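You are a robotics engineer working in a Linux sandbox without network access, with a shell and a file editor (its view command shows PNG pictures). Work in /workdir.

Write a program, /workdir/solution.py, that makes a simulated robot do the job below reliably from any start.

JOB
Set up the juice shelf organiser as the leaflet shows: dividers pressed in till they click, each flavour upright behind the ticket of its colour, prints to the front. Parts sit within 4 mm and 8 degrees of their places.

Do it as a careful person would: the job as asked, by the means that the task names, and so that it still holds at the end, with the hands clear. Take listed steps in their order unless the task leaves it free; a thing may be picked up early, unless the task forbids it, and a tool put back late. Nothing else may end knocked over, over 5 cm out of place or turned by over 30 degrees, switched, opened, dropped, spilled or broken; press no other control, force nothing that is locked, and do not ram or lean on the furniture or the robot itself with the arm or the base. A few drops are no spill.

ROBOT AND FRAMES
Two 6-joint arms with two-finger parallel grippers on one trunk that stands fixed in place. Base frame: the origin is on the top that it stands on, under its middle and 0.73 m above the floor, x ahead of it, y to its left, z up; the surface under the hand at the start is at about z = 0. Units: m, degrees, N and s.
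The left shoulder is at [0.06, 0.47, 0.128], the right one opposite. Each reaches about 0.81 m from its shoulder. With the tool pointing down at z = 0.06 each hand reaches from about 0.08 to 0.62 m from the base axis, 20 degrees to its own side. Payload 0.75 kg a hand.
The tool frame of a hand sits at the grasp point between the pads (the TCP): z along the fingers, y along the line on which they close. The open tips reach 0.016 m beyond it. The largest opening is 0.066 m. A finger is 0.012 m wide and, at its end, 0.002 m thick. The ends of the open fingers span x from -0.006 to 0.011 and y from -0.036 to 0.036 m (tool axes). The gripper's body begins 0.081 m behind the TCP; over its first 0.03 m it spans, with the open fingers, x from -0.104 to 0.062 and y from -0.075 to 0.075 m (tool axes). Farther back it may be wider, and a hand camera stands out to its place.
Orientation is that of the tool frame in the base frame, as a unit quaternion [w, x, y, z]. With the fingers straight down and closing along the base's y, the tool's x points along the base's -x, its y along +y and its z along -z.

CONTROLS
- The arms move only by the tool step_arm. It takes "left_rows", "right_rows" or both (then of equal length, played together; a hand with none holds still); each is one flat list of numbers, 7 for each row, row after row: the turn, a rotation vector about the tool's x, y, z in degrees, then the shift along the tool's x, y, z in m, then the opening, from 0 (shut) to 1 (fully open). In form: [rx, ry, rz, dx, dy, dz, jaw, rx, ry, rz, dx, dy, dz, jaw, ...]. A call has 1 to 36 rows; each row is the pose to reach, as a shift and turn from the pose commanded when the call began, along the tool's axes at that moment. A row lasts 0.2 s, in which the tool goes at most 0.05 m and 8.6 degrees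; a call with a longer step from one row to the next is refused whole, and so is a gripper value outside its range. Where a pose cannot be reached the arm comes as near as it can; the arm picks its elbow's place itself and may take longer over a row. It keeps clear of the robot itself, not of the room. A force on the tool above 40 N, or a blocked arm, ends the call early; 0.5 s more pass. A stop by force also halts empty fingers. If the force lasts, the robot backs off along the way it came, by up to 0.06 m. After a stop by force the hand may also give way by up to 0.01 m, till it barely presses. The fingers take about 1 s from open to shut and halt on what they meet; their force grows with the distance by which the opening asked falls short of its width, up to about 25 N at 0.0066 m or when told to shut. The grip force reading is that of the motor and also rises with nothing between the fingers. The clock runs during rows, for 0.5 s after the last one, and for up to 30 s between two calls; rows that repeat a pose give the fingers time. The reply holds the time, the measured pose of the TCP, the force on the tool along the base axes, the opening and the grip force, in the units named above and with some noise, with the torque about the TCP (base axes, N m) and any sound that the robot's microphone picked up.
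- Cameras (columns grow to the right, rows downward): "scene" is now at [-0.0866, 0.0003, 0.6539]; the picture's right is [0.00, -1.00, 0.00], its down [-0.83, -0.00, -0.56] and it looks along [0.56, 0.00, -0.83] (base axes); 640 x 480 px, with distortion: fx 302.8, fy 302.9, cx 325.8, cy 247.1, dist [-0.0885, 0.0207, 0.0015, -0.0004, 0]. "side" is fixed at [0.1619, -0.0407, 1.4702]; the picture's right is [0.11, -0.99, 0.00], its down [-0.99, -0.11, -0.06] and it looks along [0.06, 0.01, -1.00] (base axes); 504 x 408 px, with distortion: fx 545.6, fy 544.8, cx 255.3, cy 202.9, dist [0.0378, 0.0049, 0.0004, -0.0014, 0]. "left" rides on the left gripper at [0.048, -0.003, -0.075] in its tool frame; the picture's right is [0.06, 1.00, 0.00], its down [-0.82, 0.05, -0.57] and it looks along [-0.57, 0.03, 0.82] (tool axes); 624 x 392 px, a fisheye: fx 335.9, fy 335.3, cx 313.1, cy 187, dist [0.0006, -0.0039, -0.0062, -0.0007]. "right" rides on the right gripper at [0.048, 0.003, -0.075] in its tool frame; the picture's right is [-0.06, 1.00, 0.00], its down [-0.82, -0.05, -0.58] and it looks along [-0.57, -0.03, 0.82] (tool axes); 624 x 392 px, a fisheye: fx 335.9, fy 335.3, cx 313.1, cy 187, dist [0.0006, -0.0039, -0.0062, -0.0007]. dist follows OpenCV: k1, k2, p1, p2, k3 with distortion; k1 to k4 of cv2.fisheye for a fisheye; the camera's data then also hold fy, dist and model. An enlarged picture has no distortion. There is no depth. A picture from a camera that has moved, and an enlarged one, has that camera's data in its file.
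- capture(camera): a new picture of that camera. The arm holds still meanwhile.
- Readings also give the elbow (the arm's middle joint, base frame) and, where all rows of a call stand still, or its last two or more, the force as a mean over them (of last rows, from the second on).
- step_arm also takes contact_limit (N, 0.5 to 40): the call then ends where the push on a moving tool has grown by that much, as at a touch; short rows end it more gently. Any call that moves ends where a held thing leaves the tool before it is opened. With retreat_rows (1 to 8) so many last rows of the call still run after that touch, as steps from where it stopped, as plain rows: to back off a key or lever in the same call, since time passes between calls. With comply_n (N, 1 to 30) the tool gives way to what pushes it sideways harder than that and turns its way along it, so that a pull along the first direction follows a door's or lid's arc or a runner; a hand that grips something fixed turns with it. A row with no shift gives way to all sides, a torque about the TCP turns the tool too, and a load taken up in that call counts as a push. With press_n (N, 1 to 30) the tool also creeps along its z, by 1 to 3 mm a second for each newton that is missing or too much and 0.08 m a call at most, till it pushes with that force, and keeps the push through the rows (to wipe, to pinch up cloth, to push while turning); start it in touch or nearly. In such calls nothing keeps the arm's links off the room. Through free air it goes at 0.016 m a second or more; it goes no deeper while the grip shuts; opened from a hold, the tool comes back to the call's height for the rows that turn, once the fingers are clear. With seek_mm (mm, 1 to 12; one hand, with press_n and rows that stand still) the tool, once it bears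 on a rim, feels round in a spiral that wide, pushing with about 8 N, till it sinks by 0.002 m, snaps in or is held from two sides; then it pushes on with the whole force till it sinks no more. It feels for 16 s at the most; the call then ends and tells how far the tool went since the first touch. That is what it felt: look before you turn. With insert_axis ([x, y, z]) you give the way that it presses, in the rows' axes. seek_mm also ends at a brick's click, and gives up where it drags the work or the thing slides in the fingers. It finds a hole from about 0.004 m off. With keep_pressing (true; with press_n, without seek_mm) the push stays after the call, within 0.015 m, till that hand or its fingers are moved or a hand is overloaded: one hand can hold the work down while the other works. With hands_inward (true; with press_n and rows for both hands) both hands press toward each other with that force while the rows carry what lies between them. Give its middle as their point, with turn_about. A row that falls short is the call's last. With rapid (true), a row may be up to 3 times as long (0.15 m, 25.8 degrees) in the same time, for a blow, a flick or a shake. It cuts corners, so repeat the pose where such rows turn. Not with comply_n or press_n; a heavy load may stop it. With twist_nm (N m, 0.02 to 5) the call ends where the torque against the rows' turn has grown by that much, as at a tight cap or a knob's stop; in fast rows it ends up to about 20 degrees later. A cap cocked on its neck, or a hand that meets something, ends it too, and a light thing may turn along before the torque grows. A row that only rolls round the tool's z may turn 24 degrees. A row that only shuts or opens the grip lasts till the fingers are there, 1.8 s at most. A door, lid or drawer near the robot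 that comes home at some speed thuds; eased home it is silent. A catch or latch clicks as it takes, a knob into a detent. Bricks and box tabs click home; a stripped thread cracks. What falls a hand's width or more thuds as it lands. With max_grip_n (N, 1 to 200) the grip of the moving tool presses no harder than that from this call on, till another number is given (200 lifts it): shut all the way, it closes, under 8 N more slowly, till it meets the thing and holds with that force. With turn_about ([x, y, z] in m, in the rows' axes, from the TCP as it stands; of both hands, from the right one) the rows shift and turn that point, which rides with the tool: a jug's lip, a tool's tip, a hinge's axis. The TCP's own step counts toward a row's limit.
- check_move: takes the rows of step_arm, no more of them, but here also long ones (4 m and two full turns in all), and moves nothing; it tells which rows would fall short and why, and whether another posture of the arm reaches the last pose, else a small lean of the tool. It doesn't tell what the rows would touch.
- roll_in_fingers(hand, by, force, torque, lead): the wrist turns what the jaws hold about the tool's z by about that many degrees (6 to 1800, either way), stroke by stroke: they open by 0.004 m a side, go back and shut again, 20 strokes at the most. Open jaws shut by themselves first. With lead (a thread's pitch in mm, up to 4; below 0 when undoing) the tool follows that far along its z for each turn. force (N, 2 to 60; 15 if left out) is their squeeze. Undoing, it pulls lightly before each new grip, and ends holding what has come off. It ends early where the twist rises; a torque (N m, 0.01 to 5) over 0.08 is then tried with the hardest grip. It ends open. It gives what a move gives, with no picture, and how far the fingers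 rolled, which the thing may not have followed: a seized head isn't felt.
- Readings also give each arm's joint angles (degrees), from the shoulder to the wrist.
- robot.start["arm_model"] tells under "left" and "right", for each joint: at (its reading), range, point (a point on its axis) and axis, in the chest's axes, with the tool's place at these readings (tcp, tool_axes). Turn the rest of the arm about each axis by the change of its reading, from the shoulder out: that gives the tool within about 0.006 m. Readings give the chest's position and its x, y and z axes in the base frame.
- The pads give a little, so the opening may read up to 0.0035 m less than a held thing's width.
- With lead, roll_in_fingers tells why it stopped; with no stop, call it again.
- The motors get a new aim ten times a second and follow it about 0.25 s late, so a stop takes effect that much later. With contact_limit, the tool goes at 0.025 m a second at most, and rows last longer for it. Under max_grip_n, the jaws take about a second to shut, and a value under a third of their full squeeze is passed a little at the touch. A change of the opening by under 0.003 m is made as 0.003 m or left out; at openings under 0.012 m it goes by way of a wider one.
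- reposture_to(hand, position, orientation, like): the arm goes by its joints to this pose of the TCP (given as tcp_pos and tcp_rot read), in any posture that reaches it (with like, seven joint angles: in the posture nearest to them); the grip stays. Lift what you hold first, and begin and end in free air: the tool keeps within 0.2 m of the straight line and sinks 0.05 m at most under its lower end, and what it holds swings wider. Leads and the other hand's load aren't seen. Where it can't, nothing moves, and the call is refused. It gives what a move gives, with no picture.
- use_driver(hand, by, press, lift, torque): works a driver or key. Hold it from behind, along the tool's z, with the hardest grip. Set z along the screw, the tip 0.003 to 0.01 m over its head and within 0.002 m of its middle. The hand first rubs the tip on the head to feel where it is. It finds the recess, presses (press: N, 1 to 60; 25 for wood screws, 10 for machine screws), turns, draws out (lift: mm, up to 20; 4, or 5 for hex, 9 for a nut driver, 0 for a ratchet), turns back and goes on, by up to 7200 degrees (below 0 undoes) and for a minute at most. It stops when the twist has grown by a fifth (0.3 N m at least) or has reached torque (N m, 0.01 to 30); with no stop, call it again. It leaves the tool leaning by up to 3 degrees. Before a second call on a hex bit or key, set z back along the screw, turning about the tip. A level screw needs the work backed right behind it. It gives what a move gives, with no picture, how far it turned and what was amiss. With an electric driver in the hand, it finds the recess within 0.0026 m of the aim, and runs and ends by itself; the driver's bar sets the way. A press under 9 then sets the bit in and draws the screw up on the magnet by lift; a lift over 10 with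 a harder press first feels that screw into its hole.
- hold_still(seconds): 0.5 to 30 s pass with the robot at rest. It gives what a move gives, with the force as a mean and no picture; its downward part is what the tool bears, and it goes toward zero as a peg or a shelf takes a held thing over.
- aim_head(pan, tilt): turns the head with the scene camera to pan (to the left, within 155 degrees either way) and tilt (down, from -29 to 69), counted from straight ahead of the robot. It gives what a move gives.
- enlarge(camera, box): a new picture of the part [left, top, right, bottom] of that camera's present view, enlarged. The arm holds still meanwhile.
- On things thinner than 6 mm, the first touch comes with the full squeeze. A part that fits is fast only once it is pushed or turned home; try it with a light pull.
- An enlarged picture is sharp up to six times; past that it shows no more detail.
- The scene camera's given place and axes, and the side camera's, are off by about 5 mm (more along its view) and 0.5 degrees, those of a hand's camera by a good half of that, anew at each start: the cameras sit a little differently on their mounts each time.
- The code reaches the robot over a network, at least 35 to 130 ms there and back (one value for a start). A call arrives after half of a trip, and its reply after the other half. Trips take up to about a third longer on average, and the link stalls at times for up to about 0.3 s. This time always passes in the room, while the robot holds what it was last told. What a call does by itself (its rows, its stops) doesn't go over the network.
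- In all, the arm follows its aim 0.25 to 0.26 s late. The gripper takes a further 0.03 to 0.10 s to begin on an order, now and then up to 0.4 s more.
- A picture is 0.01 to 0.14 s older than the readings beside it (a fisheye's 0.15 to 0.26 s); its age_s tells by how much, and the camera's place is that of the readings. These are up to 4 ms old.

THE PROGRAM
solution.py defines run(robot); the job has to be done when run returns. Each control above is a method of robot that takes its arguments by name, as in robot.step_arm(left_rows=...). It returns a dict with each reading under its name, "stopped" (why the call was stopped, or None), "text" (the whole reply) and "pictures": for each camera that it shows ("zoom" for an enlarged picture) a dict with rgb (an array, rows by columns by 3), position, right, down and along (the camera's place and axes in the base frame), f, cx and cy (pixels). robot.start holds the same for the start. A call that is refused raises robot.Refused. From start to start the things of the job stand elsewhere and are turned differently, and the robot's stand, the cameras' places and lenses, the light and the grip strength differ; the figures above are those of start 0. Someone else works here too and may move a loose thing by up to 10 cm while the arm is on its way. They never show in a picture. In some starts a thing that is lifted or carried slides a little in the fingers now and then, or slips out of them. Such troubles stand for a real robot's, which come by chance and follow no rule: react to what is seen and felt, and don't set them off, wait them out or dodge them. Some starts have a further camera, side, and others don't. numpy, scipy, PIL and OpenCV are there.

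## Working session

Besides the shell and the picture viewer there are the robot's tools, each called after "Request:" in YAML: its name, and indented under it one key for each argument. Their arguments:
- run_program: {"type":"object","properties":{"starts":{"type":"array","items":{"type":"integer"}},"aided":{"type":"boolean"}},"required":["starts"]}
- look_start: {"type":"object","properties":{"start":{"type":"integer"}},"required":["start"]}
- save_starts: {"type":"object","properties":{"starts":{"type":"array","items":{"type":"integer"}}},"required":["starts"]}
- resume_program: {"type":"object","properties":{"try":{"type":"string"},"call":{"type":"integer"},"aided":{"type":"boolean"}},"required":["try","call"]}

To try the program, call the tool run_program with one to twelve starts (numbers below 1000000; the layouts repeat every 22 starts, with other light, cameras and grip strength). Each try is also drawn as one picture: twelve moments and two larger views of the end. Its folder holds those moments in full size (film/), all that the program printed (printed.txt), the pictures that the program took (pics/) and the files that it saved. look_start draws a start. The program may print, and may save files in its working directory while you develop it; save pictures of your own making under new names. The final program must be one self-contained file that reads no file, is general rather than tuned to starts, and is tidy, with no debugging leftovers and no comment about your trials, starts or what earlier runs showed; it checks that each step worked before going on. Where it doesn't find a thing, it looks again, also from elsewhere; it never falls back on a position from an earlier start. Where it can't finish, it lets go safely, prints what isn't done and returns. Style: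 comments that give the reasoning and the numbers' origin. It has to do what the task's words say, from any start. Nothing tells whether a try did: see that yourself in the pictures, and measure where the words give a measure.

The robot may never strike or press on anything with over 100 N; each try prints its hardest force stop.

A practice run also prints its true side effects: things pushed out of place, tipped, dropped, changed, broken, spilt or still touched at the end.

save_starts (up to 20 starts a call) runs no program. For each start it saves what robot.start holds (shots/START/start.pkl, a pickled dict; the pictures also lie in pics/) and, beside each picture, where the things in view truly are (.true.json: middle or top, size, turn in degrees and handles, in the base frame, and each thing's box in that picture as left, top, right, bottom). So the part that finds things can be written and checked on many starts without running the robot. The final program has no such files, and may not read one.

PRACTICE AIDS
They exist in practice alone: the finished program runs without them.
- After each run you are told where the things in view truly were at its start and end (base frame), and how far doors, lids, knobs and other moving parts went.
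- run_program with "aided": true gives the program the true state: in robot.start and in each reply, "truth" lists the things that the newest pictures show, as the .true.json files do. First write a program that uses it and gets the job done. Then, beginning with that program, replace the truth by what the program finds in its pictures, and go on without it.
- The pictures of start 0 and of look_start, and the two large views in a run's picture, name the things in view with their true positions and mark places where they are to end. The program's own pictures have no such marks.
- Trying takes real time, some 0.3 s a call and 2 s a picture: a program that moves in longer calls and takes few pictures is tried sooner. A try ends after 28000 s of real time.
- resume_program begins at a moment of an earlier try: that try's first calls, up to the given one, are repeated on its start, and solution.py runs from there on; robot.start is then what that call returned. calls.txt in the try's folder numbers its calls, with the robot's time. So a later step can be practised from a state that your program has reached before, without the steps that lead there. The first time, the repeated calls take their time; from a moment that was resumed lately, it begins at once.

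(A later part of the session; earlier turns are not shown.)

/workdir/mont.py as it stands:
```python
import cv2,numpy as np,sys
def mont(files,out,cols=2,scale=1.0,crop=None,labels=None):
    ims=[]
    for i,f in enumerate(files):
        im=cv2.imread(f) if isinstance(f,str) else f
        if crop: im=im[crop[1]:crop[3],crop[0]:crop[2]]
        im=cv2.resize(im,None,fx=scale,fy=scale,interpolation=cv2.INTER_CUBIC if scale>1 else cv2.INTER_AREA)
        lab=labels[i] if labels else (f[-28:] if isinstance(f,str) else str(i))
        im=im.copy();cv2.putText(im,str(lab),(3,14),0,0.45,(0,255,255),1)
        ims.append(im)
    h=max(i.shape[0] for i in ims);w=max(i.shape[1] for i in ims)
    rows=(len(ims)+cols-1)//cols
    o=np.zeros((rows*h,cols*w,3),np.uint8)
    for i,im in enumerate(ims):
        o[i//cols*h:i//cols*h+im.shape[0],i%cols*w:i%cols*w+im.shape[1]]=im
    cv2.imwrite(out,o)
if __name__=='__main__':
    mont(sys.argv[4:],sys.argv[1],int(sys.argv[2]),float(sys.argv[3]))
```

```bash
cd /workdir && cat src/g_route.py src/h_world.py exp/e6.py dev.py py
```

```text
# ------------------------------------------------------------------ ways through free air

TALLEST = 0.14  # a carton on the deck, with a little to spare


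class Space:
    """What one arm has to keep clear of."""

    def __init__(self, arm, bodies):
        self.arm, self.things = arm, Pieces(bodies)
        self.pedestal = Pieces(arm.bodies()[:1])

    def hand_gap(self, T, opening, load=None):
        """The least gap of the hand, and of a load (a body in the tool's frame), from the things and the top."""
        bodies = self.arm.hand_bodies(T, opening) + ([load.at(T @ load.T)] if load else [])
        pieces = Pieces(bodies)
        return min(pieces.low[:, 2].min(), *(pieces.gaps(other, 0.03)[2].min(initial=0.03)
                                             for other in (self.things, self.pedestal)))

    def arm_gap(self, q):
        upper, fore, wrist = self.arm.arm_bodies(q)
        return min(self.things.gap([upper, fore, wrist]), self.pedestal.gap([wrist]), wrist.corners[:, 2].min())

    def gap(self, q, opening, load=None):
        T = self.arm.tool_at(q)
        upper, fore, _ = self.arm.arm_bodies(q)
        hand = self.arm.hand_bodies(T, opening) + ([load.at(T @ load.T)] if load else [])
        return min(self.hand_gap(T, opening, load), self.arm_gap(q), Pieces([upper, fore]).gap(hand) + 8 * MM)

    def passes(self, path, opening, load, margin, ends):
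        """Whether a path keeps the margin.  Near an end (place, gap) that has less, it only has to draw away."""
        fine = filled_in(path, 1.5 * DEG)
        since, last = 1.0, self.arm.tool_at(fine[0])
        for q in fine:
            T = self.arm.tool_at(q)
            distance, angle = apart(last, T)
            since, last = since - distance - 0.15 * angle, T
            if since < 0 or q is fine[0]:
                gap = self.gap(q, opening, load)
                needed = min([margin] + [g + 0.12 * np.linalg.norm(T[:3, 3] - p) - MM for p, g in ends])
                if gap < needed:
                    return False
                since = max(4 * MM, gap - 0.5 * needed)
        return True

    def raised(self, q, height, opening, load):
        """A straight way up till all of the hand and its load is above `height`; drawn in, if the reach needs it."""
        T = self.arm.tool_at(q)
        bodies = self.arm.hand_bodies(T, opening) + ([load.at(T @ load.T)] if load else [])
        rise = height - Pieces(bodies).low[:, 2].min()
        if rise < 3 * MM:
            return [q]
        inward = unit((self.arm.shoulder[:3, 3] - T[:3, 3]) * [1, 1, 0])
        for drawn in (0, 0.02, 0.04, 0.07, 0.1, 0.14, -0.05):
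            path = self.arm.line(shift(*rise * EZ + drawn * inward) @ T, T)
            if path:
                return [q] + path
        return None

    def route(self, start, goal, opening, load=None, margin=15 * MM):
        """Legs of a clear path between two postures, or None: straight, over the things, or by way of a third place."""
        ends = [(self.arm.tool_at(q)[:3, 3], self.gap(q, opening, load)) for q in (start, goal)]

        def clear(*path):
            return self.passes(path, opening, load, margin, ends)

        far = np.linalg.norm(ends[0][0] - ends[1][0]) > 0.08
        if not far and clear(start, goal):
            return [[goal]]
        # Things may have been moved, but none is taller than a carton, so a long way is safest above that height.
        ways = []
        for height in (TALLEST + 0.015, TALLEST + 0.04, TALLEST + 0.08, 0.11, 0.085, 0.0):
            up, down = (self.raised(q, height, opening, load) for q in (start, goal))
            if up and down and clear(*up, up[-1]) and clear(*down, down[-1]):
                ways.append((up, down))
                if clear(up[-1], down[-1]):
                    return [leg for leg in (up[1:], down[-1:], down[-2::-1]) if len(leg)]
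        random = np.random.default_rng(0)
        for (up, down), _ in itertools.product(ways[:2], range(25)):
            via = up[-1] + (down[-1] - up[-1]) * random.uniform(0, 1, 6)
            via = np.clip(via + random.normal(0, 1, 6) * [0.15, 0.1, 0.15, 0.1, 0.2, 0.3] - [0, 0.15, 0, 0, 0, 0], LOW, HIGH)
            if self.gap(via, opening, load) > margin and clear(up[-1], via, down[-1]):
                return [leg for leg in (up[1:], [via], down[-1:], down[-2::-1]) if len(leg)]
        return None
# ------------------------------------------------------------------ what is known of the table


class Trouble(Exception):
    """A step didn't work out; the table has to be looked at again."""


def pointing_down(x, y, z, yaw=0.0):
    return flat_pose(x, y, z, yaw) @ turn(EY, math.pi)


class Head:
    """The scene camera.  It is aimed once, so that its pose can be learned."""

    def __init__(self, robot):
        self.robot = robot
        robot.aim_head(pan=0, tilt=58)  # from the top's near edge to the leaflet's head
        self.wide = robot.capture(camera="scene")["pictures"]["scene"]
        self.nominal = camera_pose(self.wide)
        self.rig = Rig(self.nominal)

    def enlarged(self, box):
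        zoom = self.robot.enlarge(camera="scene", box=box)["pictures"]["zoom"]
        return View(zoom["rgb"], zoom["f"], (zoom["cx"], zoom["cy"]), self.rig, inv(self.nominal) @ camera_pose(zoom))

    def picture(self, point, radius):
        c = apply(inv(self.rig.T), point)
        xy, (k1, k2) = c[:2] / c[2], self.wide["dist"][:2]
        uv = xy * (1 + k1 * (xy @ xy) + k2 * (xy @ xy) ** 2) * self.wide["f"] + [self.wide["cx"], self.wide["cy"]]
        half = min(200, max(40, radius / c[2] * self.wide["f"]))
        return self.enlarged(box_around(uv, 4 * half / 3, half, *self.wide["rgb"].shape[1::-1]))

    def whole_table(self):
        """Twelve enlarged pictures as one; those in the middle come first and set the brightness."""
        cells = sorted(itertools.product(range(4), range(3)), key=lambda c: abs(c[0] - 1.5) + 0.6 * abs(c[1] - 1))
        tiles = [self.enlarged([34 + 144 * i, 70 + 108 * j, 184 + 144 * i, 182 + 108 * j]) for i, j in cells]
        return reproject(tiles, self.rig, np.eye(4), 1100, (1100, 660), (2200, 1210))


class World:
    def __init__(self, robot):
        self.robot, self.arms = robot, [Arm(robot, "left"), Arm(robot, "right")]
        self.head = None
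        self.deck = self.tray = self.board = self.leaflet = None
        self.things = []
        self.fixed = [Body(POST_FOOT, np.eye(4), margin=5 * MM), Body(POST, np.eye(4), margin=10 * MM)]

    @property
    def flats(self):
        return [body for body in (self.deck, self.tray, self.board) if body]

    def bodies(self, *without):
        return [b for b in self.flats + [self.leaflet] + self.things if b and all(b is not w for w in without)]

    def robot_bodies(self):
        return [body for arm in self.arms for body in arm.bodies()] + self.fixed[:1]

    def space(self, arm, *without):
        other = self.arms[arm is self.arms[0]]
        return Space(arm, self.bodies(arm.held, *without) + self.fixed + other.bodies())

    # -- moving about

    def travel(self, arm, T, margin=15 * MM):
        load = arm.held and arm.held.at(arm.grip)
        goal = arm.joints(T)
        legs = goal is not None and self.space(arm).route(arm.q, goal, max(arm.opening, arm.jaw * FULL_OPENING), load, margin)
        if not legs:
            raise Trouble(f"no clear way for the {arm.hand} hand")
        arm.follow(*legs)

    @staticmethod
    def parking(arm):
        """Out to the side, where the arm hides nothing of the table from the head."""
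        return pointing_down(0.27, 0.48 * arm.side, 0.28)

    def park(self, arm):
        if apart(arm.T, self.parking(arm))[0] > 0.03:
            self.travel(arm, self.parking(arm))
        if not arm.in_step:
            arm.reposture(arm.q)

    # -- looking

    def first_survey(self):
        for arm in self.arms:
            arm.reposture(arm.joints(self.parking(arm)))
        self.head = Head(self.robot)
        view = self.head.whole_table()
        view.blockers = self.robot_bodies()
        deck = find_deck(view)
        tray, board = find_tray_and_board(view, [deck[1]])
        level_camera(view, [fit for fit in (deck, tray, board) if fit and fit[0] > 0.55])
        self.deck, self.tray, self.board = deck[1], Body(TRAY, tray[1].T, "tray"), board and board[1]
        self.leaflet = find_leaflet(view, self.flats)[1]
        self.leaflet.margin = 3 * MM
        self.fixed.append(Body(WALL, flat_pose(*self.leaflet.T[:2, 3], 0, yaw_of(self.leaflet.T)), margin=0.01))
        self.things = stock_on(self.tray.T)
        self.things += find_loose(view, FLAVOURS * 2, self.bodies(), self.flats)
        self.things += find_loose(view, ["stop"] * 3, self.bodies(), self.bodies())
        return view

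    def viewpoints(self, arm, target, count):
        """Postures, as unlike as can be, from which the hand's camera sees a point from above the cartons."""
        space, found = self.space(arm), []
        sight = unit([-0.42, 0, 1])  # a line of sight that passes between the open fingertips
        outward = unit((target - arm.shoulder[:3, 3]) * [1, 1, 0])
        for distance in (0.29, 0.34, 0.4):
            for yaw, lean, aside in itertools.product(range(0, 360, 30), (-20, 0, 20, 35), (-20, 0, 20)):
                R = rot(np.cross(outward, EZ) * lean * DEG + outward * aside * DEG) @ pointing_down(0, 0, 0, yaw * DEG)[:3, :3]
                T = pose(R, target - R @ (distance * sight + arm.fisheye_mount[:3, 3]))
                q = arm.joints(T)
                if q is not None and T[2, 3] > TALLEST + 0.06 and (R @ sight)[2] < -0.7 and space.gap(q, FULL_OPENING) > 0.029:
                    found.append(q)
            if len(found) > 8 * count:
                break
        found = np.reshape(found, (-1, 6))
        chosen = [found[np.abs(found[:, 3:] - [0, 1.5, 0]).sum(1).argmin()]] if len(found) else []
        while len(chosen) < min(count, len(found)):
            gaps = np.linalg.norm((found[:, None] - chosen) * [1, 1, 1, 1, 1, 0.3], axis=2).min(1)
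            chosen.append(found[gaps.argmax()])
        return sorted(chosen, key=lambda q: q[5] * np.sign(np.mean(chosen, axis=0)[5] - arm.q[5] + 1e-6))

    def sight_camera(self, arm, view, anchor):
        """Finds the tool's pose from one of its pictures of a flat thing, for the arm's model."""
        guess, known = view.rig.T, len(arm.sightings)
        seen = [b for b in self.bodies(self.leaflet) if b is anchor or known == 0]
        reach, rolls = (170, np.arange(-8, 9, 2)) if known == 0 else (60, np.arange(-4, 5, 2))
        best = (0.0, None, None)
        for camera in slide(view, seen, self.bodies(), reach, np.radians(rolls), (0.92, 0.96, 1, 1.04, 1.08), 3):
            view.rig.T = camera @ inv(view.mount)
            beliefs = [near_to(view.rig, guess, 0.02, 4 * DEG)]
            align([view], seen, self.bodies(), [view.rig], beliefs, (16, 10, 6), most=300)
            covariance = align([view], [anchor], self.bodies(), [view.rig], beliefs, (4, 3, 3))
            share, count = support([view], anchor, self.bodies())
            best = max(best, (share * (count > 100), view.rig.T, covariance), key=lambda b: b[0])
        share, T, covariance = best
        if share > 0.6:
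            if anchor is not self.deck:
                # Only the height and the tilt count in full: the head can't place it exactly beside the deck.
                lever = np.cross(EZ, T[:3, 3] - anchor.T[:3, 3])
                loose = np.array([np.r_[4 * MM * EX, 0, 0, 0], np.r_[4 * MM * EY, 0, 0, 0], np.r_[lever, EZ] * 0.5 * DEG])
                covariance = covariance + loose.T @ loose
            return T, covariance
        return None

    def seat_camera(self, arm, views):
        """Finds how the camera sits on the hand, from the open fingers.  They alone stay sharp in the mean picture."""
        here = shift(z=1)  # any place off the top will do
        mean = np.mean([view.rgb for view in views], axis=0).astype(np.uint8)
        view = View(mean, views[0].f, views[0].centre, Rig(here), inv(arm.camera_error) @ views[0].mount)
        fingers = arm.hand_bodies(here, arm.opening)[:2]
        found = []
        for camera in slide(view, fingers, fingers, 60, (-0.01, 0, 0.01), np.arange(0.88, 1.16, 0.02), 3):
            view.rig.T = camera @ inv(view.mount)
            align([view], fingers, fingers, [view.rig], [near_to(view.rig, here, 6 * MM, 0.4 * DEG)], (12, 6, 3, 3, 3))
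            found.append((sum(support([view], finger, fingers)[0] for finger in fingers), view.rig.T))
        share, T = max(found, key=lambda f: f[0])
        arm.camera_error = inv(here) @ T
        return share / 2

    def calibrate(self, arm):
        """The readings are some degrees off.  Pictures of the deck and of the nearer plate tell by how much."""
        arm.fingers(FULL_OPENING)
        plate = min(self.flats[1:], key=lambda body: np.linalg.norm(body.middle - arm.shoulder[:3, 3]))
        shots = []
        for anchor, count in ((self.deck, 4), (plate, 2)):
            for q in self.viewpoints(arm, anchor.middle, count):
                self.travel(arm, arm.tool_at(q), 0.028)
                shots.append((arm.picture(), arm.q, anchor))
        share = self.seat_camera(arm, [view for view, _, _ in shots])
        for view, q, anchor in shots:
            view.rig.T, view.mount = arm.modelled(q), arm.camera_error @ view.mount
            view.blockers = arm.hand_bodies(view.rig.T, arm.opening)[:2]
            sighting = self.sight_camera(arm, view, anchor)
            if sighting:
                arm.learn(q, *sighting)
        return share, shots
import pickle, time
np.set_printoptions(precision=2,suppress=True,linewidth=170)
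def run(robot):
    cv2.setNumThreads(1); t0=time.time()
    W=World(robot); view=W.first_survey(); cv2.imwrite('mosaic.jpg',view.rgb[:,:,::-1]); del view
    print('survey',round(time.time()-t0),len(W.things)); log={}
    for arm in W.arms:
        share,shots=W.calibrate(arm)
        r=np.array([between(T,arm.modelled(q))/np.array([MM]*3+[DEG]*3) for q,T,_ in arm.sightings])
        print(arm.hand,'%.2f'%share,len(arm.sightings),'/',len(shots),'res',np.abs(r[:4]).max(0),'cam',arm.camera_error[:3,3]/MM,'t',round(time.time()-t0),arm.reply['time'])
        print('  zero',arm.errors[:6]/DEG,arm.errors[6:9]/MM,'band',arm.lead[:,1]/DEG)
        log[arm.hand]=([(v.rgb,v.f,v.centre,v.mount,q,a.name) for v,q,a in shots],arm.errors,arm.camera_error,arm.sightings)
        W.park(arm)
    pickle.dump((log,[(b.name,b.T) for b in W.bodies()],W.head.rig.T),open('log.pkl','wb'))
import json,glob,pickle,sys,os
exec(open('/workdir/src/a_math.py').read())
from mont import mont
np.set_printoptions(precision=2,suppress=True,linewidth=170)
def load(f):
    p=json.load(open(f.replace('.png','.json')))
    for k in ('position','right','down','along'): p[k]=np.array(p[k])
    p['rgb']=cv2.imread(f)[:,:,::-1].copy()
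    return p
def gam(im,g=0.6): return (255*(im/255.)**g).astype(np.uint8)
def zooms(run): return [load(f) for f in sorted(glob.glob(f'/workdir/runs/{run}/pics/*zoom.png'))]
for _f in [os.path.basename(f)[:-3] for f in sorted(glob.glob('/workdir/src/*.py'))[1:]]: exec(open(f'/workdir/src/{_f}.py').read())
def mkview(p,rig=None): return View(p['rgb'],p['f'],(p['cx'],p['cy']),rig or Rig(camera_pose(p)))
def draw(view,bodies,others=None,s=1.5,g=0.6,gap=3):
    im=cv2.resize(gam(view.rgb,g)[:,:,::-1].copy(),None,fx=s,fy=s,interpolation=cv2.INTER_CUBIC)
    for b in bodies:
        l=Outline(view,b,bodies if others is None else others,gap=gap,most=3000)
        if not len(l): continue
        m=l.met()
        for uv,k in zip(l.uv,m):
            cv2.circle(im,tuple(int(round(x*16)) for x in ((uv+.5)*s-.5)),12,(0,255,0) if k>.4 else (0,0,255),-1,cv2.LINE_AA,4)
    return im
U=np.array([MM]*3+[DEG]*3)
def rectify(view,O,u,v,ur,vr,s=6,g=.7,grid=10):
    """plane O+u*a+v*b (mm); a to the right, b up"""
    a=np.arange(ur[0],ur[1],1/s); b=np.arange(vr[1],vr[0],-1/s)
    P=np.array(O)+a[None,:,None]*MM*np.array(u)+b[:,None,None]*MM*np.array(v)
    uv=view.project(P).astype(np.float32)
    im=gam(cv2.remap(view.rgb,uv[...,0],uv[...,1],cv2.INTER_CUBIC),g)[:,:,::-1].copy(); o=im.copy()
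    for x in range(math.ceil(ur[0]/grid)*grid,int(ur[1]),grid):
        X=int((x-ur[0])*s); cv2.line(o,(X,0),(X,9999),(255,0,0),1); 
        if x%(2*grid)==0: cv2.putText(im,str(x),(X+1,28),0,.4,(255,0,0)); cv2.putText(o,str(x),(X+1,28),0,.4,(255,0,0))
    for y in range(math.ceil(vr[0]/grid)*grid,int(vr[1]),grid):
        Y=int((vr[1]-y)*s); cv2.line(o,(0,Y),(9999,Y),(255,0,0),1); 
        if y%(2*grid)==0: cv2.putText(im,str(y),(0,Y-2),0,.4,(255,0,0));cv2.putText(o,str(y),(0,Y-2),0,.4,(255,0,0))
    return cv2.addWeighted(im,.7,o,.3,0)
def scene_rig(run='005_start20'):
    log,tr=pickle.load(open(f'/workdir/runs/{run}/log.pkl','rb'))
    Z=zooms(run); d=[t for t in tr if t['name']=='lane deck'][0]
    D=Body(deck_shape(),flat_pose(*d['centre'][:2],0,d['yaw']*DEG))
    rig=Rig(camera_pose(Z[3])); V=[mkview(p,rig) for p in Z[3:8]]; T0=rig.T.copy()
    rig.T=slide(V[0],[D],[],60,[-.02,0,.02])[0]
    align(V[:1],[D],[],[rig],[near_to(rig,T0,.01,2*DEG)]); align(V,[D],[],[rig],[near_to(rig,T0,.01,2*DEG)],(6,3,3))
    return rig
def tune(make,par,cases,steps=(1,.4,.15),verbose=True,sym=None):
    """cases: list of (views, Body, others, free(list), beliefs); coordinate search on support"""
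    def score():
        sh=make(**par); tot=0;n=0
        for views,b,others,free,bel in cases:
            b.shape=sh
            if free: align(views,[b],others,free,bel,(3,3))
            for v in views:
                l=Outline(v,b,others,gap=2,most=3000)
                if len(l): m=l.met(1.0); tot+=m.sum(); n+=len(m)
        return tot/n
    best=score()
    for st in steps:
        for rep in range(2):
            for k in par:
                for sg in (1,-1):
                    moved=False
                    while True:
                        par[k]+=sg*st
                        try: s=score()
                        except Exception: s=0
                        if s>best+1e-4: best=s; moved=True
                        else: par[k]-=sg*st; break
                    if moved: break
        best=score()
    print('%.3f'%best,{k:round(v,2) for k,v in par.items()})
def rundir(s): return f'009_start{s}' if s==8 or s>10 else f'008_start{s}'
def mosaic(pics,f=1100.):
    x0=min(-p['cx']/p['f'] for p in pics); x1=max((639-p['cx'])/p['f'] for p in pics)
    y0=min(-p['cy']/p['f'] for p in pics); y1=max((479-p['cy'])/p['f'] for p in pics)
    W,H=int((x1-x0)*f),int((y1-y0)*f); cx,cy=-x0*f,-y0*f
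    out=np.zeros((H,W,3),np.uint8)
    for p in pics:
        k=f/p['f']; A=np.array([[k,0,cx-k*p['cx']],[0,k,cy-k*p['cy']]])
        cv2.warpAffine(p['rgb'],A,(W,H),out,cv2.INTER_LINEAR,cv2.BORDER_TRANSPARENT)
    return dict(pics[0],rgb=out,f=f,cx=cx,cy=cy)

def scene(s,f=1100.):
    if os.path.exists(f'/workdir/exp/sc{s}.pkl'):
        rgb,f,c,T=pickle.load(open(f'/workdir/exp/sc{s}.pkl','rb')); return View(rgb,f,c,Rig(T))
    Z=zooms(rundir(s))[:12]; rig=Rig(camera_pose(Z[0])); m=mosaic(Z,f)
    V=[mkview(p,rig) for p in Z]; V=V[5:7]+V[9:11]+V[1:3]+[V[i] for i in (4,8,0,7,11,3)]
    return reproject(V,rig,np.eye(4),f,(m['cx'],m['cy']),m['rgb'].shape[1::-1])
def truth(s):
    return pickle.load(open(f'/workdir/runs/{rundir(s)}/log.pkl','rb'))[0]
import time

class FakeRobot:
    def __init__(s,n=0): s.start=pickle.load(open(f'/workdir/shots/{n}/start.pkl','rb'))
def down(x,y,z,yaw=0.0): return flat_pose(x,y,z,yaw)@turn(EY,math.pi)
def parked():
    A=[Arm(FakeRobot(),h) for h in ('left','right')]
    for a in A: a.q=a.joints(down(.27,.48*a.side,.28))
    return A
#!/bin/bash
export OMP_NUM_THREADS=1 OPENBLAS_NUM_THREADS=1 PYTHONPATH=/workdir:$PYTHONPATH
exec python3 "$@"
```

Request:
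run_program:
  starts: [5,20,0,10]
  aided: true

```text
start 5: the program crashed; ended at 37 s after 19 calls; force stops 0; side effects: none; picture: runs/011_start5/film.png
truly, at the start (base frame, m): lane deck middle [0.403, -0.099, 0.008], turned -101.0 degrees; back stop middle [0.323, 0.264, 0.044], turned 165.0 degrees; back stop middle [0.383, 0.108, 0.036], turned -166.0 degrees; back stop middle [0.505, 0.22, 0.045], turned 26.0 degrees; guava shelf ticket middle [0.261, 0.2, 0.031], turned -91.0 degrees; litchi shelf ticket middle [0.265, 0.35, 0.031], turned -91.0 degrees; orange shelf ticket middle [0.263, 0.275, 0.031], turned -91.0 degrees; guava drink carton middle [0.4, -0.397, 0.032], turned 113.0 degrees; litchi drink carton middle [0.075, -0.275, 0.06], turned 23.0 degrees; orange drink carton middle [0.265, -0.286, 0.068], turned 51.0 degrees; guava drink carton middle [0.442, -0.304, 0.068], turned -59.0 degrees; litchi drink carton middle [0.41, -0.549, 0.024], turned 46.0 degrees; orange drink carton middle [0.354, -0.367, 0.068], turned 175.0 degrees; lane divider middle [0.435, 0.376, 0.034], turned -91.0 degrees; lane divider middle [0.435, 0.34, 0.034], turned -91.0 degrees; lane divider middle [0.434, 0.304, 0.034], turned -91.0 degrees
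truly, at the end (base frame, m): lane deck middle [0.403, -0.099, 0.008], turned -101.0 degrees; back stop middle [0.323, 0.264, 0.044], turned 165.0 degrees; back stop middle [0.383, 0.108, 0.036], turned -166.0 degrees; back stop middle [0.505, 0.22, 0.045], turned 26.0 degrees; guava shelf ticket middle [0.261, 0.2, 0.031], turned -91.0 degrees; litchi shelf ticket middle [0.265, 0.35, 0.031], turned -91.0 degrees; orange shelf ticket middle [0.263, 0.275, 0.031], turned -91.0 degrees; guava drink carton middle [0.4, -0.397, 0.032], turned 113.0 degrees; litchi drink carton middle [0.075, -0.275, 0.06], turned 23.0 degrees; orange drink carton middle [0.265, -0.286, 0.068], turned 51.0 degrees; guava drink carton middle [0.442, -0.304, 0.068], turned -59.0 degrees; litchi drink carton middle [0.41, -0.549, 0.024], turned 46.0 degrees; orange drink carton middle [0.354, -0.367, 0.068], turned 175.0 degrees; lane divider middle [0.435, 0.376, 0.034], turned -91.0 degrees; lane divider middle [0.435, 0.34, 0.034], turned -91.0 degrees; lane divider middle [0.434, 0.304, 0.034], turned -91.0 degrees
survey 51 16
Traceback (most recent call last):
  File "solution.py", line 1636, in run
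    share,shots=W.calibrate(arm)
                ~~~~~~~~~~~^^^^^
  File "solution.py", line 1620, in calibrate
    shots.append((arm.picture(), arm.q, anchor))
                  ~~~~~~~~~~~^^
  File "solution.py", line 1358, in picture
    self.take(reply)
    ~~~~~~~~~^^^^^^^
  File "solution.py", line 1211, in take
    self.read = pose(Rotation.from_quat(np.roll(reply[self.hand + "_tcp_rot"], -1)).as_matrix(),
                                                ~~~~~^^^^^^^^^^^^^^^^^^^^^^^^
KeyError: 'left_tcp_rot'

start 20: the program crashed; ended at 34 s after 19 calls; force stops 0; side effects: none; picture: runs/011_start20/film.png
truly, at the start (base frame, m): lane deck middle [0.237, -0.007, 0.008], turned 95.0 degrees; back stop middle [0.436, 0.126, 0.018], turned 121.0 degrees; back stop middle [0.267, 0.182, 0.044], turned 110.0 degrees; back stop middle [0.268, 0.295, 0.044], turned 116.0 degrees; guava shelf ticket middle [0.215, 0.23, 0.031], turned -90.0 degrees; litchi shelf ticket middle [0.215, 0.38, 0.031], turned -90.0 degrees; orange shelf ticket middle [0.215, 0.305, 0.031], turned -90.0 degrees; guava drink carton middle [0.269, -0.337, 0.068], turned -48.0 degrees; litchi drink carton middle [0.178, -0.321, 0.068], turned -125.0 degrees; orange drink carton middle [0.18, -0.234, 0.068], turned 30.0 degrees; guava drink carton middle [0.383, -0.392, 0.068], turned 124.0 degrees; litchi drink carton middle [0.287, -0.221, 0.068], turned -42.0 degrees; orange drink carton middle [0.465, -0.376, 0.068], turned -155.0 degrees; lane divider middle [0.385, 0.41, 0.034], turned -90.0 degrees; lane divider middle [0.385, 0.374, 0.034], turned -90.0 degrees; lane divider middle [0.385, 0.338, 0.034], turned -90.0 degrees
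truly, at the end (base frame, m): lane deck middle [0.237, -0.007, 0.008], turned 95.0 degrees; back stop middle [0.436, 0.126, 0.018], turned 121.0 degrees; back stop middle [0.267, 0.182, 0.044], turned 110.0 degrees; back stop middle [0.268, 0.295, 0.044], turned 116.0 degrees; guava shelf ticket middle [0.215, 0.23, 0.031], turned -90.0 degrees; litchi shelf ticket middle [0.215, 0.38, 0.031], turned -90.0 degrees; orange shelf ticket middle [0.215, 0.305, 0.031], turned -90.0 degrees; guava drink carton middle [0.269, -0.337, 0.068], turned -48.0 degrees; litchi drink carton middle [0.178, -0.321, 0.068], turned -125.0 degrees; orange drink carton middle [0.18, -0.234, 0.068], turned 30.0 degrees; guava drink carton middle [0.383, -0.392, 0.068], turned 124.0 degrees; litchi drink carton middle [0.287, -0.221, 0.068], turned -42.0 degrees; orange drink carton middle [0.465, -0.376, 0.068], turned -155.0 degrees; lane divider middle [0.385, 0.41, 0.034], turned -90.0 degrees; lane divider middle [0.385, 0.374, 0.034], turned -90.0 degrees; lane divider middle [0.385, 0.338, 0.034], turned -90.0 degrees
survey 47 16
Traceback (most recent call last):
  File "solution.py", line 1636, in run
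    share,shots=W.calibrate(arm)
                ~~~~~~~~~~~^^^^^
  File "solution.py", line 1620, in calibrate
    shots.append((arm.picture(), arm.q, anchor))
                  ~~~~~~~~~~~^^
  File "solution.py", line 1358, in picture
    self.take(reply)
    ~~~~~~~~~^^^^^^^
  File "solution.py", line 1211, in take
    self.read = pose(Rotation.from_quat(np.roll(reply[self.hand + "_tcp_rot"], -1)).as_matrix(),
                                                ~~~~~^^^^^^^^^^^^^^^^^^^^^^^^
KeyError: 'left_tcp_rot'

start 0: the program crashed; ended at 34 s after 19 calls; force stops 0; side effects: none; picture: runs/011_start0/film.png
truly, at the start (base frame, m): lane deck middle [0.378, 0.015, 0.008], turned 37.0 degrees; back stop middle [0.321, 0.454, 0.044], turned 106.0 degrees; back stop middle [0.451, 0.158, 0.014], turned 35.0 degrees; back stop middle [0.32, 0.297, 0.045], turned 70.0 degrees; guava shelf ticket middle [0.266, 0.273, 0.031], turned -90.0 degrees; litchi shelf ticket middle [0.265, 0.423, 0.031], turned -90.0 degrees; orange shelf ticket middle [0.265, 0.348, 0.031], turned -90.0 degrees; guava drink carton middle [0.114, -0.2, 0.06], turned -117.0 degrees; litchi drink carton middle [0.279, -0.282, 0.068], turned -147.0 degrees; orange drink carton middle [0.262, -0.361, 0.068], turned 76.0 degrees; guava drink carton middle [0.374, -0.386, 0.068], turned 38.0 degrees; litchi drink carton middle [0.493, -0.357, 0.068], turned 26.0 degrees; orange drink carton middle [0.444, -0.262, 0.068], turned -56.0 degrees; lane divider middle [0.435, 0.454, 0.034], turned -90.0 degrees; lane divider middle [0.435, 0.418, 0.034], turned -90.0 degrees; lane divider middle [0.435, 0.382, 0.034], turned -90.0 degrees
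truly, at the end (base frame, m): lane deck middle [0.378, 0.015, 0.008], turned 37.0 degrees; back stop middle [0.321, 0.454, 0.044], turned 106.0 degrees; back stop middle [0.451, 0.158, 0.014], turned 35.0 degrees; back stop middle [0.32, 0.297, 0.045], turned 70.0 degrees; guava shelf ticket middle [0.266, 0.273, 0.031], turned -90.0 degrees; litchi shelf ticket middle [0.265, 0.423, 0.031], turned -90.0 degrees; orange shelf ticket middle [0.265, 0.348, 0.031], turned -90.0 degrees; guava drink carton middle [0.114, -0.2, 0.06], turned -117.0 degrees; litchi drink carton middle [0.279, -0.282, 0.068], turned -147.0 degrees; orange drink carton middle [0.262, -0.361, 0.068], turned 76.0 degrees; guava drink carton middle [0.374, -0.386, 0.068], turned 38.0 degrees; litchi drink carton middle [0.493, -0.357, 0.068], turned 26.0 degrees; orange drink carton middle [0.444, -0.262, 0.068], turned -56.0 degrees; lane divider middle [0.435, 0.454, 0.034], turned -90.0 degrees; lane divider middle [0.435, 0.418, 0.034], turned -90.0 degrees; lane divider middle [0.435, 0.382, 0.034], turned -90.0 degrees
survey 47 16
Traceback (most recent call last):
  File "solution.py", line 1636, in run
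    share,shots=W.calibrate(arm)
                ~~~~~~~~~~~^^^^^
  File "solution.py", line 1620, in calibrate
    shots.append((arm.picture(), arm.q, anchor))
                  ~~~~~~~~~~~^^
  File "solution.py", line 1358, in picture
    self.take(reply)
    ~~~~~~~~~^^^^^^^
  File "solution.py", line 1211, in take
    self.read = pose(Rotation.from_quat(np.roll(reply[self.hand + "_tcp_rot"], -1)).as_matrix(),
                                                ~~~~~^^^^^^^^^^^^^^^^^^^^^^^^
KeyError: 'left_tcp_rot'

start 10: the program crashed; ended at 32 s after 19 calls; force stops 0; side effects: none; picture: runs/011_start10/film.png
truly, at the start (base frame, m): lane deck middle [0.339, -0.04, 0.008], turned -31.0 degrees; back stop middle [0.343, 0.236, 0.044], turned -180.0 degrees; back stop middle [0.495, 0.227, 0.044], turned -171.0 degrees; back stop middle [0.395, 0.076, 0.005], turned 175.0 degrees; guava shelf ticket middle [0.251, 0.21, 0.031], turned -94.0 degrees; litchi shelf ticket middle [0.262, 0.359, 0.031], turned -94.0 degrees; orange shelf ticket middle [0.257, 0.285, 0.031], turned -94.0 degrees; guava drink carton middle [0.269, -0.323, 0.068], turned 95.0 degrees; litchi drink carton middle [0.16, -0.348, 0.06], turned -135.0 degrees; orange drink carton middle [0.272, -0.166, 0.024], turned 97.0 degrees; guava drink carton middle [0.598, -0.36, 0.019], turned 103.0 degrees; litchi drink carton middle [0.5, -0.145, 0.019], turned 20.0 degrees; orange drink carton middle [0.407, -0.338, 0.068], turned 153.0 degrees; lane divider middle [0.434, 0.377, 0.034], turned -94.0 degrees; lane divider middle [0.431, 0.341, 0.034], turned -94.0 degrees; lane divider middle [0.429, 0.305, 0.034], turned -94.0 degrees
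truly, at the end (base frame, m): lane deck middle [0.339, -0.04, 0.008], turned -31.0 degrees; back stop middle [0.343, 0.236, 0.044], turned -180.0 degrees; back stop middle [0.495, 0.227, 0.044], turned -171.0 degrees; back stop middle [0.395, 0.076, 0.005], turned 175.0 degrees; guava shelf ticket middle [0.251, 0.21, 0.031], turned -94.0 degrees; litchi shelf ticket middle [0.262, 0.359, 0.031], turned -94.0 degrees; orange shelf ticket middle [0.257, 0.285, 0.031], turned -94.0 degrees; guava drink carton middle [0.269, -0.323, 0.068], turned 95.0 degrees; litchi drink carton middle [0.16, -0.348, 0.06], turned -135.0 degrees; orange drink carton middle [0.272, -0.166, 0.024], turned 97.0 degrees; guava drink carton middle [0.598, -0.36, 0.019], turned 103.0 degrees; litchi drink carton middle [0.5, -0.145, 0.019], turned 20.0 degrees; orange drink carton middle [0.407, -0.338, 0.068], turned 153.0 degrees; lane divider middle [0.434, 0.377, 0.034], turned -94.0 degrees; lane divider middle [0.431, 0.341, 0.034], turned -94.0 degrees; lane divider middle [0.429, 0.305, 0.034], turned -94.0 degrees
survey 49 16
Traceback (most recent call last):
  File "solution.py", line 1636, in run
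    share,shots=W.calibrate(arm)
                ~~~~~~~~~~~^^^^^
  File "solution.py", line 1620, in calibrate
    shots.append((arm.picture(), arm.q, anchor))
                  ~~~~~~~~~~~^^
  File "solution.py", line 1358, in picture
    self.take(reply)
    ~~~~~~~~~^^^^^^^
  File "solution.py", line 1211, in take
    self.read = pose(Rotation.from_quat(np.roll(reply[self.hand + "_tcp_rot"], -1)).as_matrix(),
                                                ~~~~~^^^^^^^^^^^^^^^^^^^^^^^^
KeyError: 'left_tcp_rot'
```

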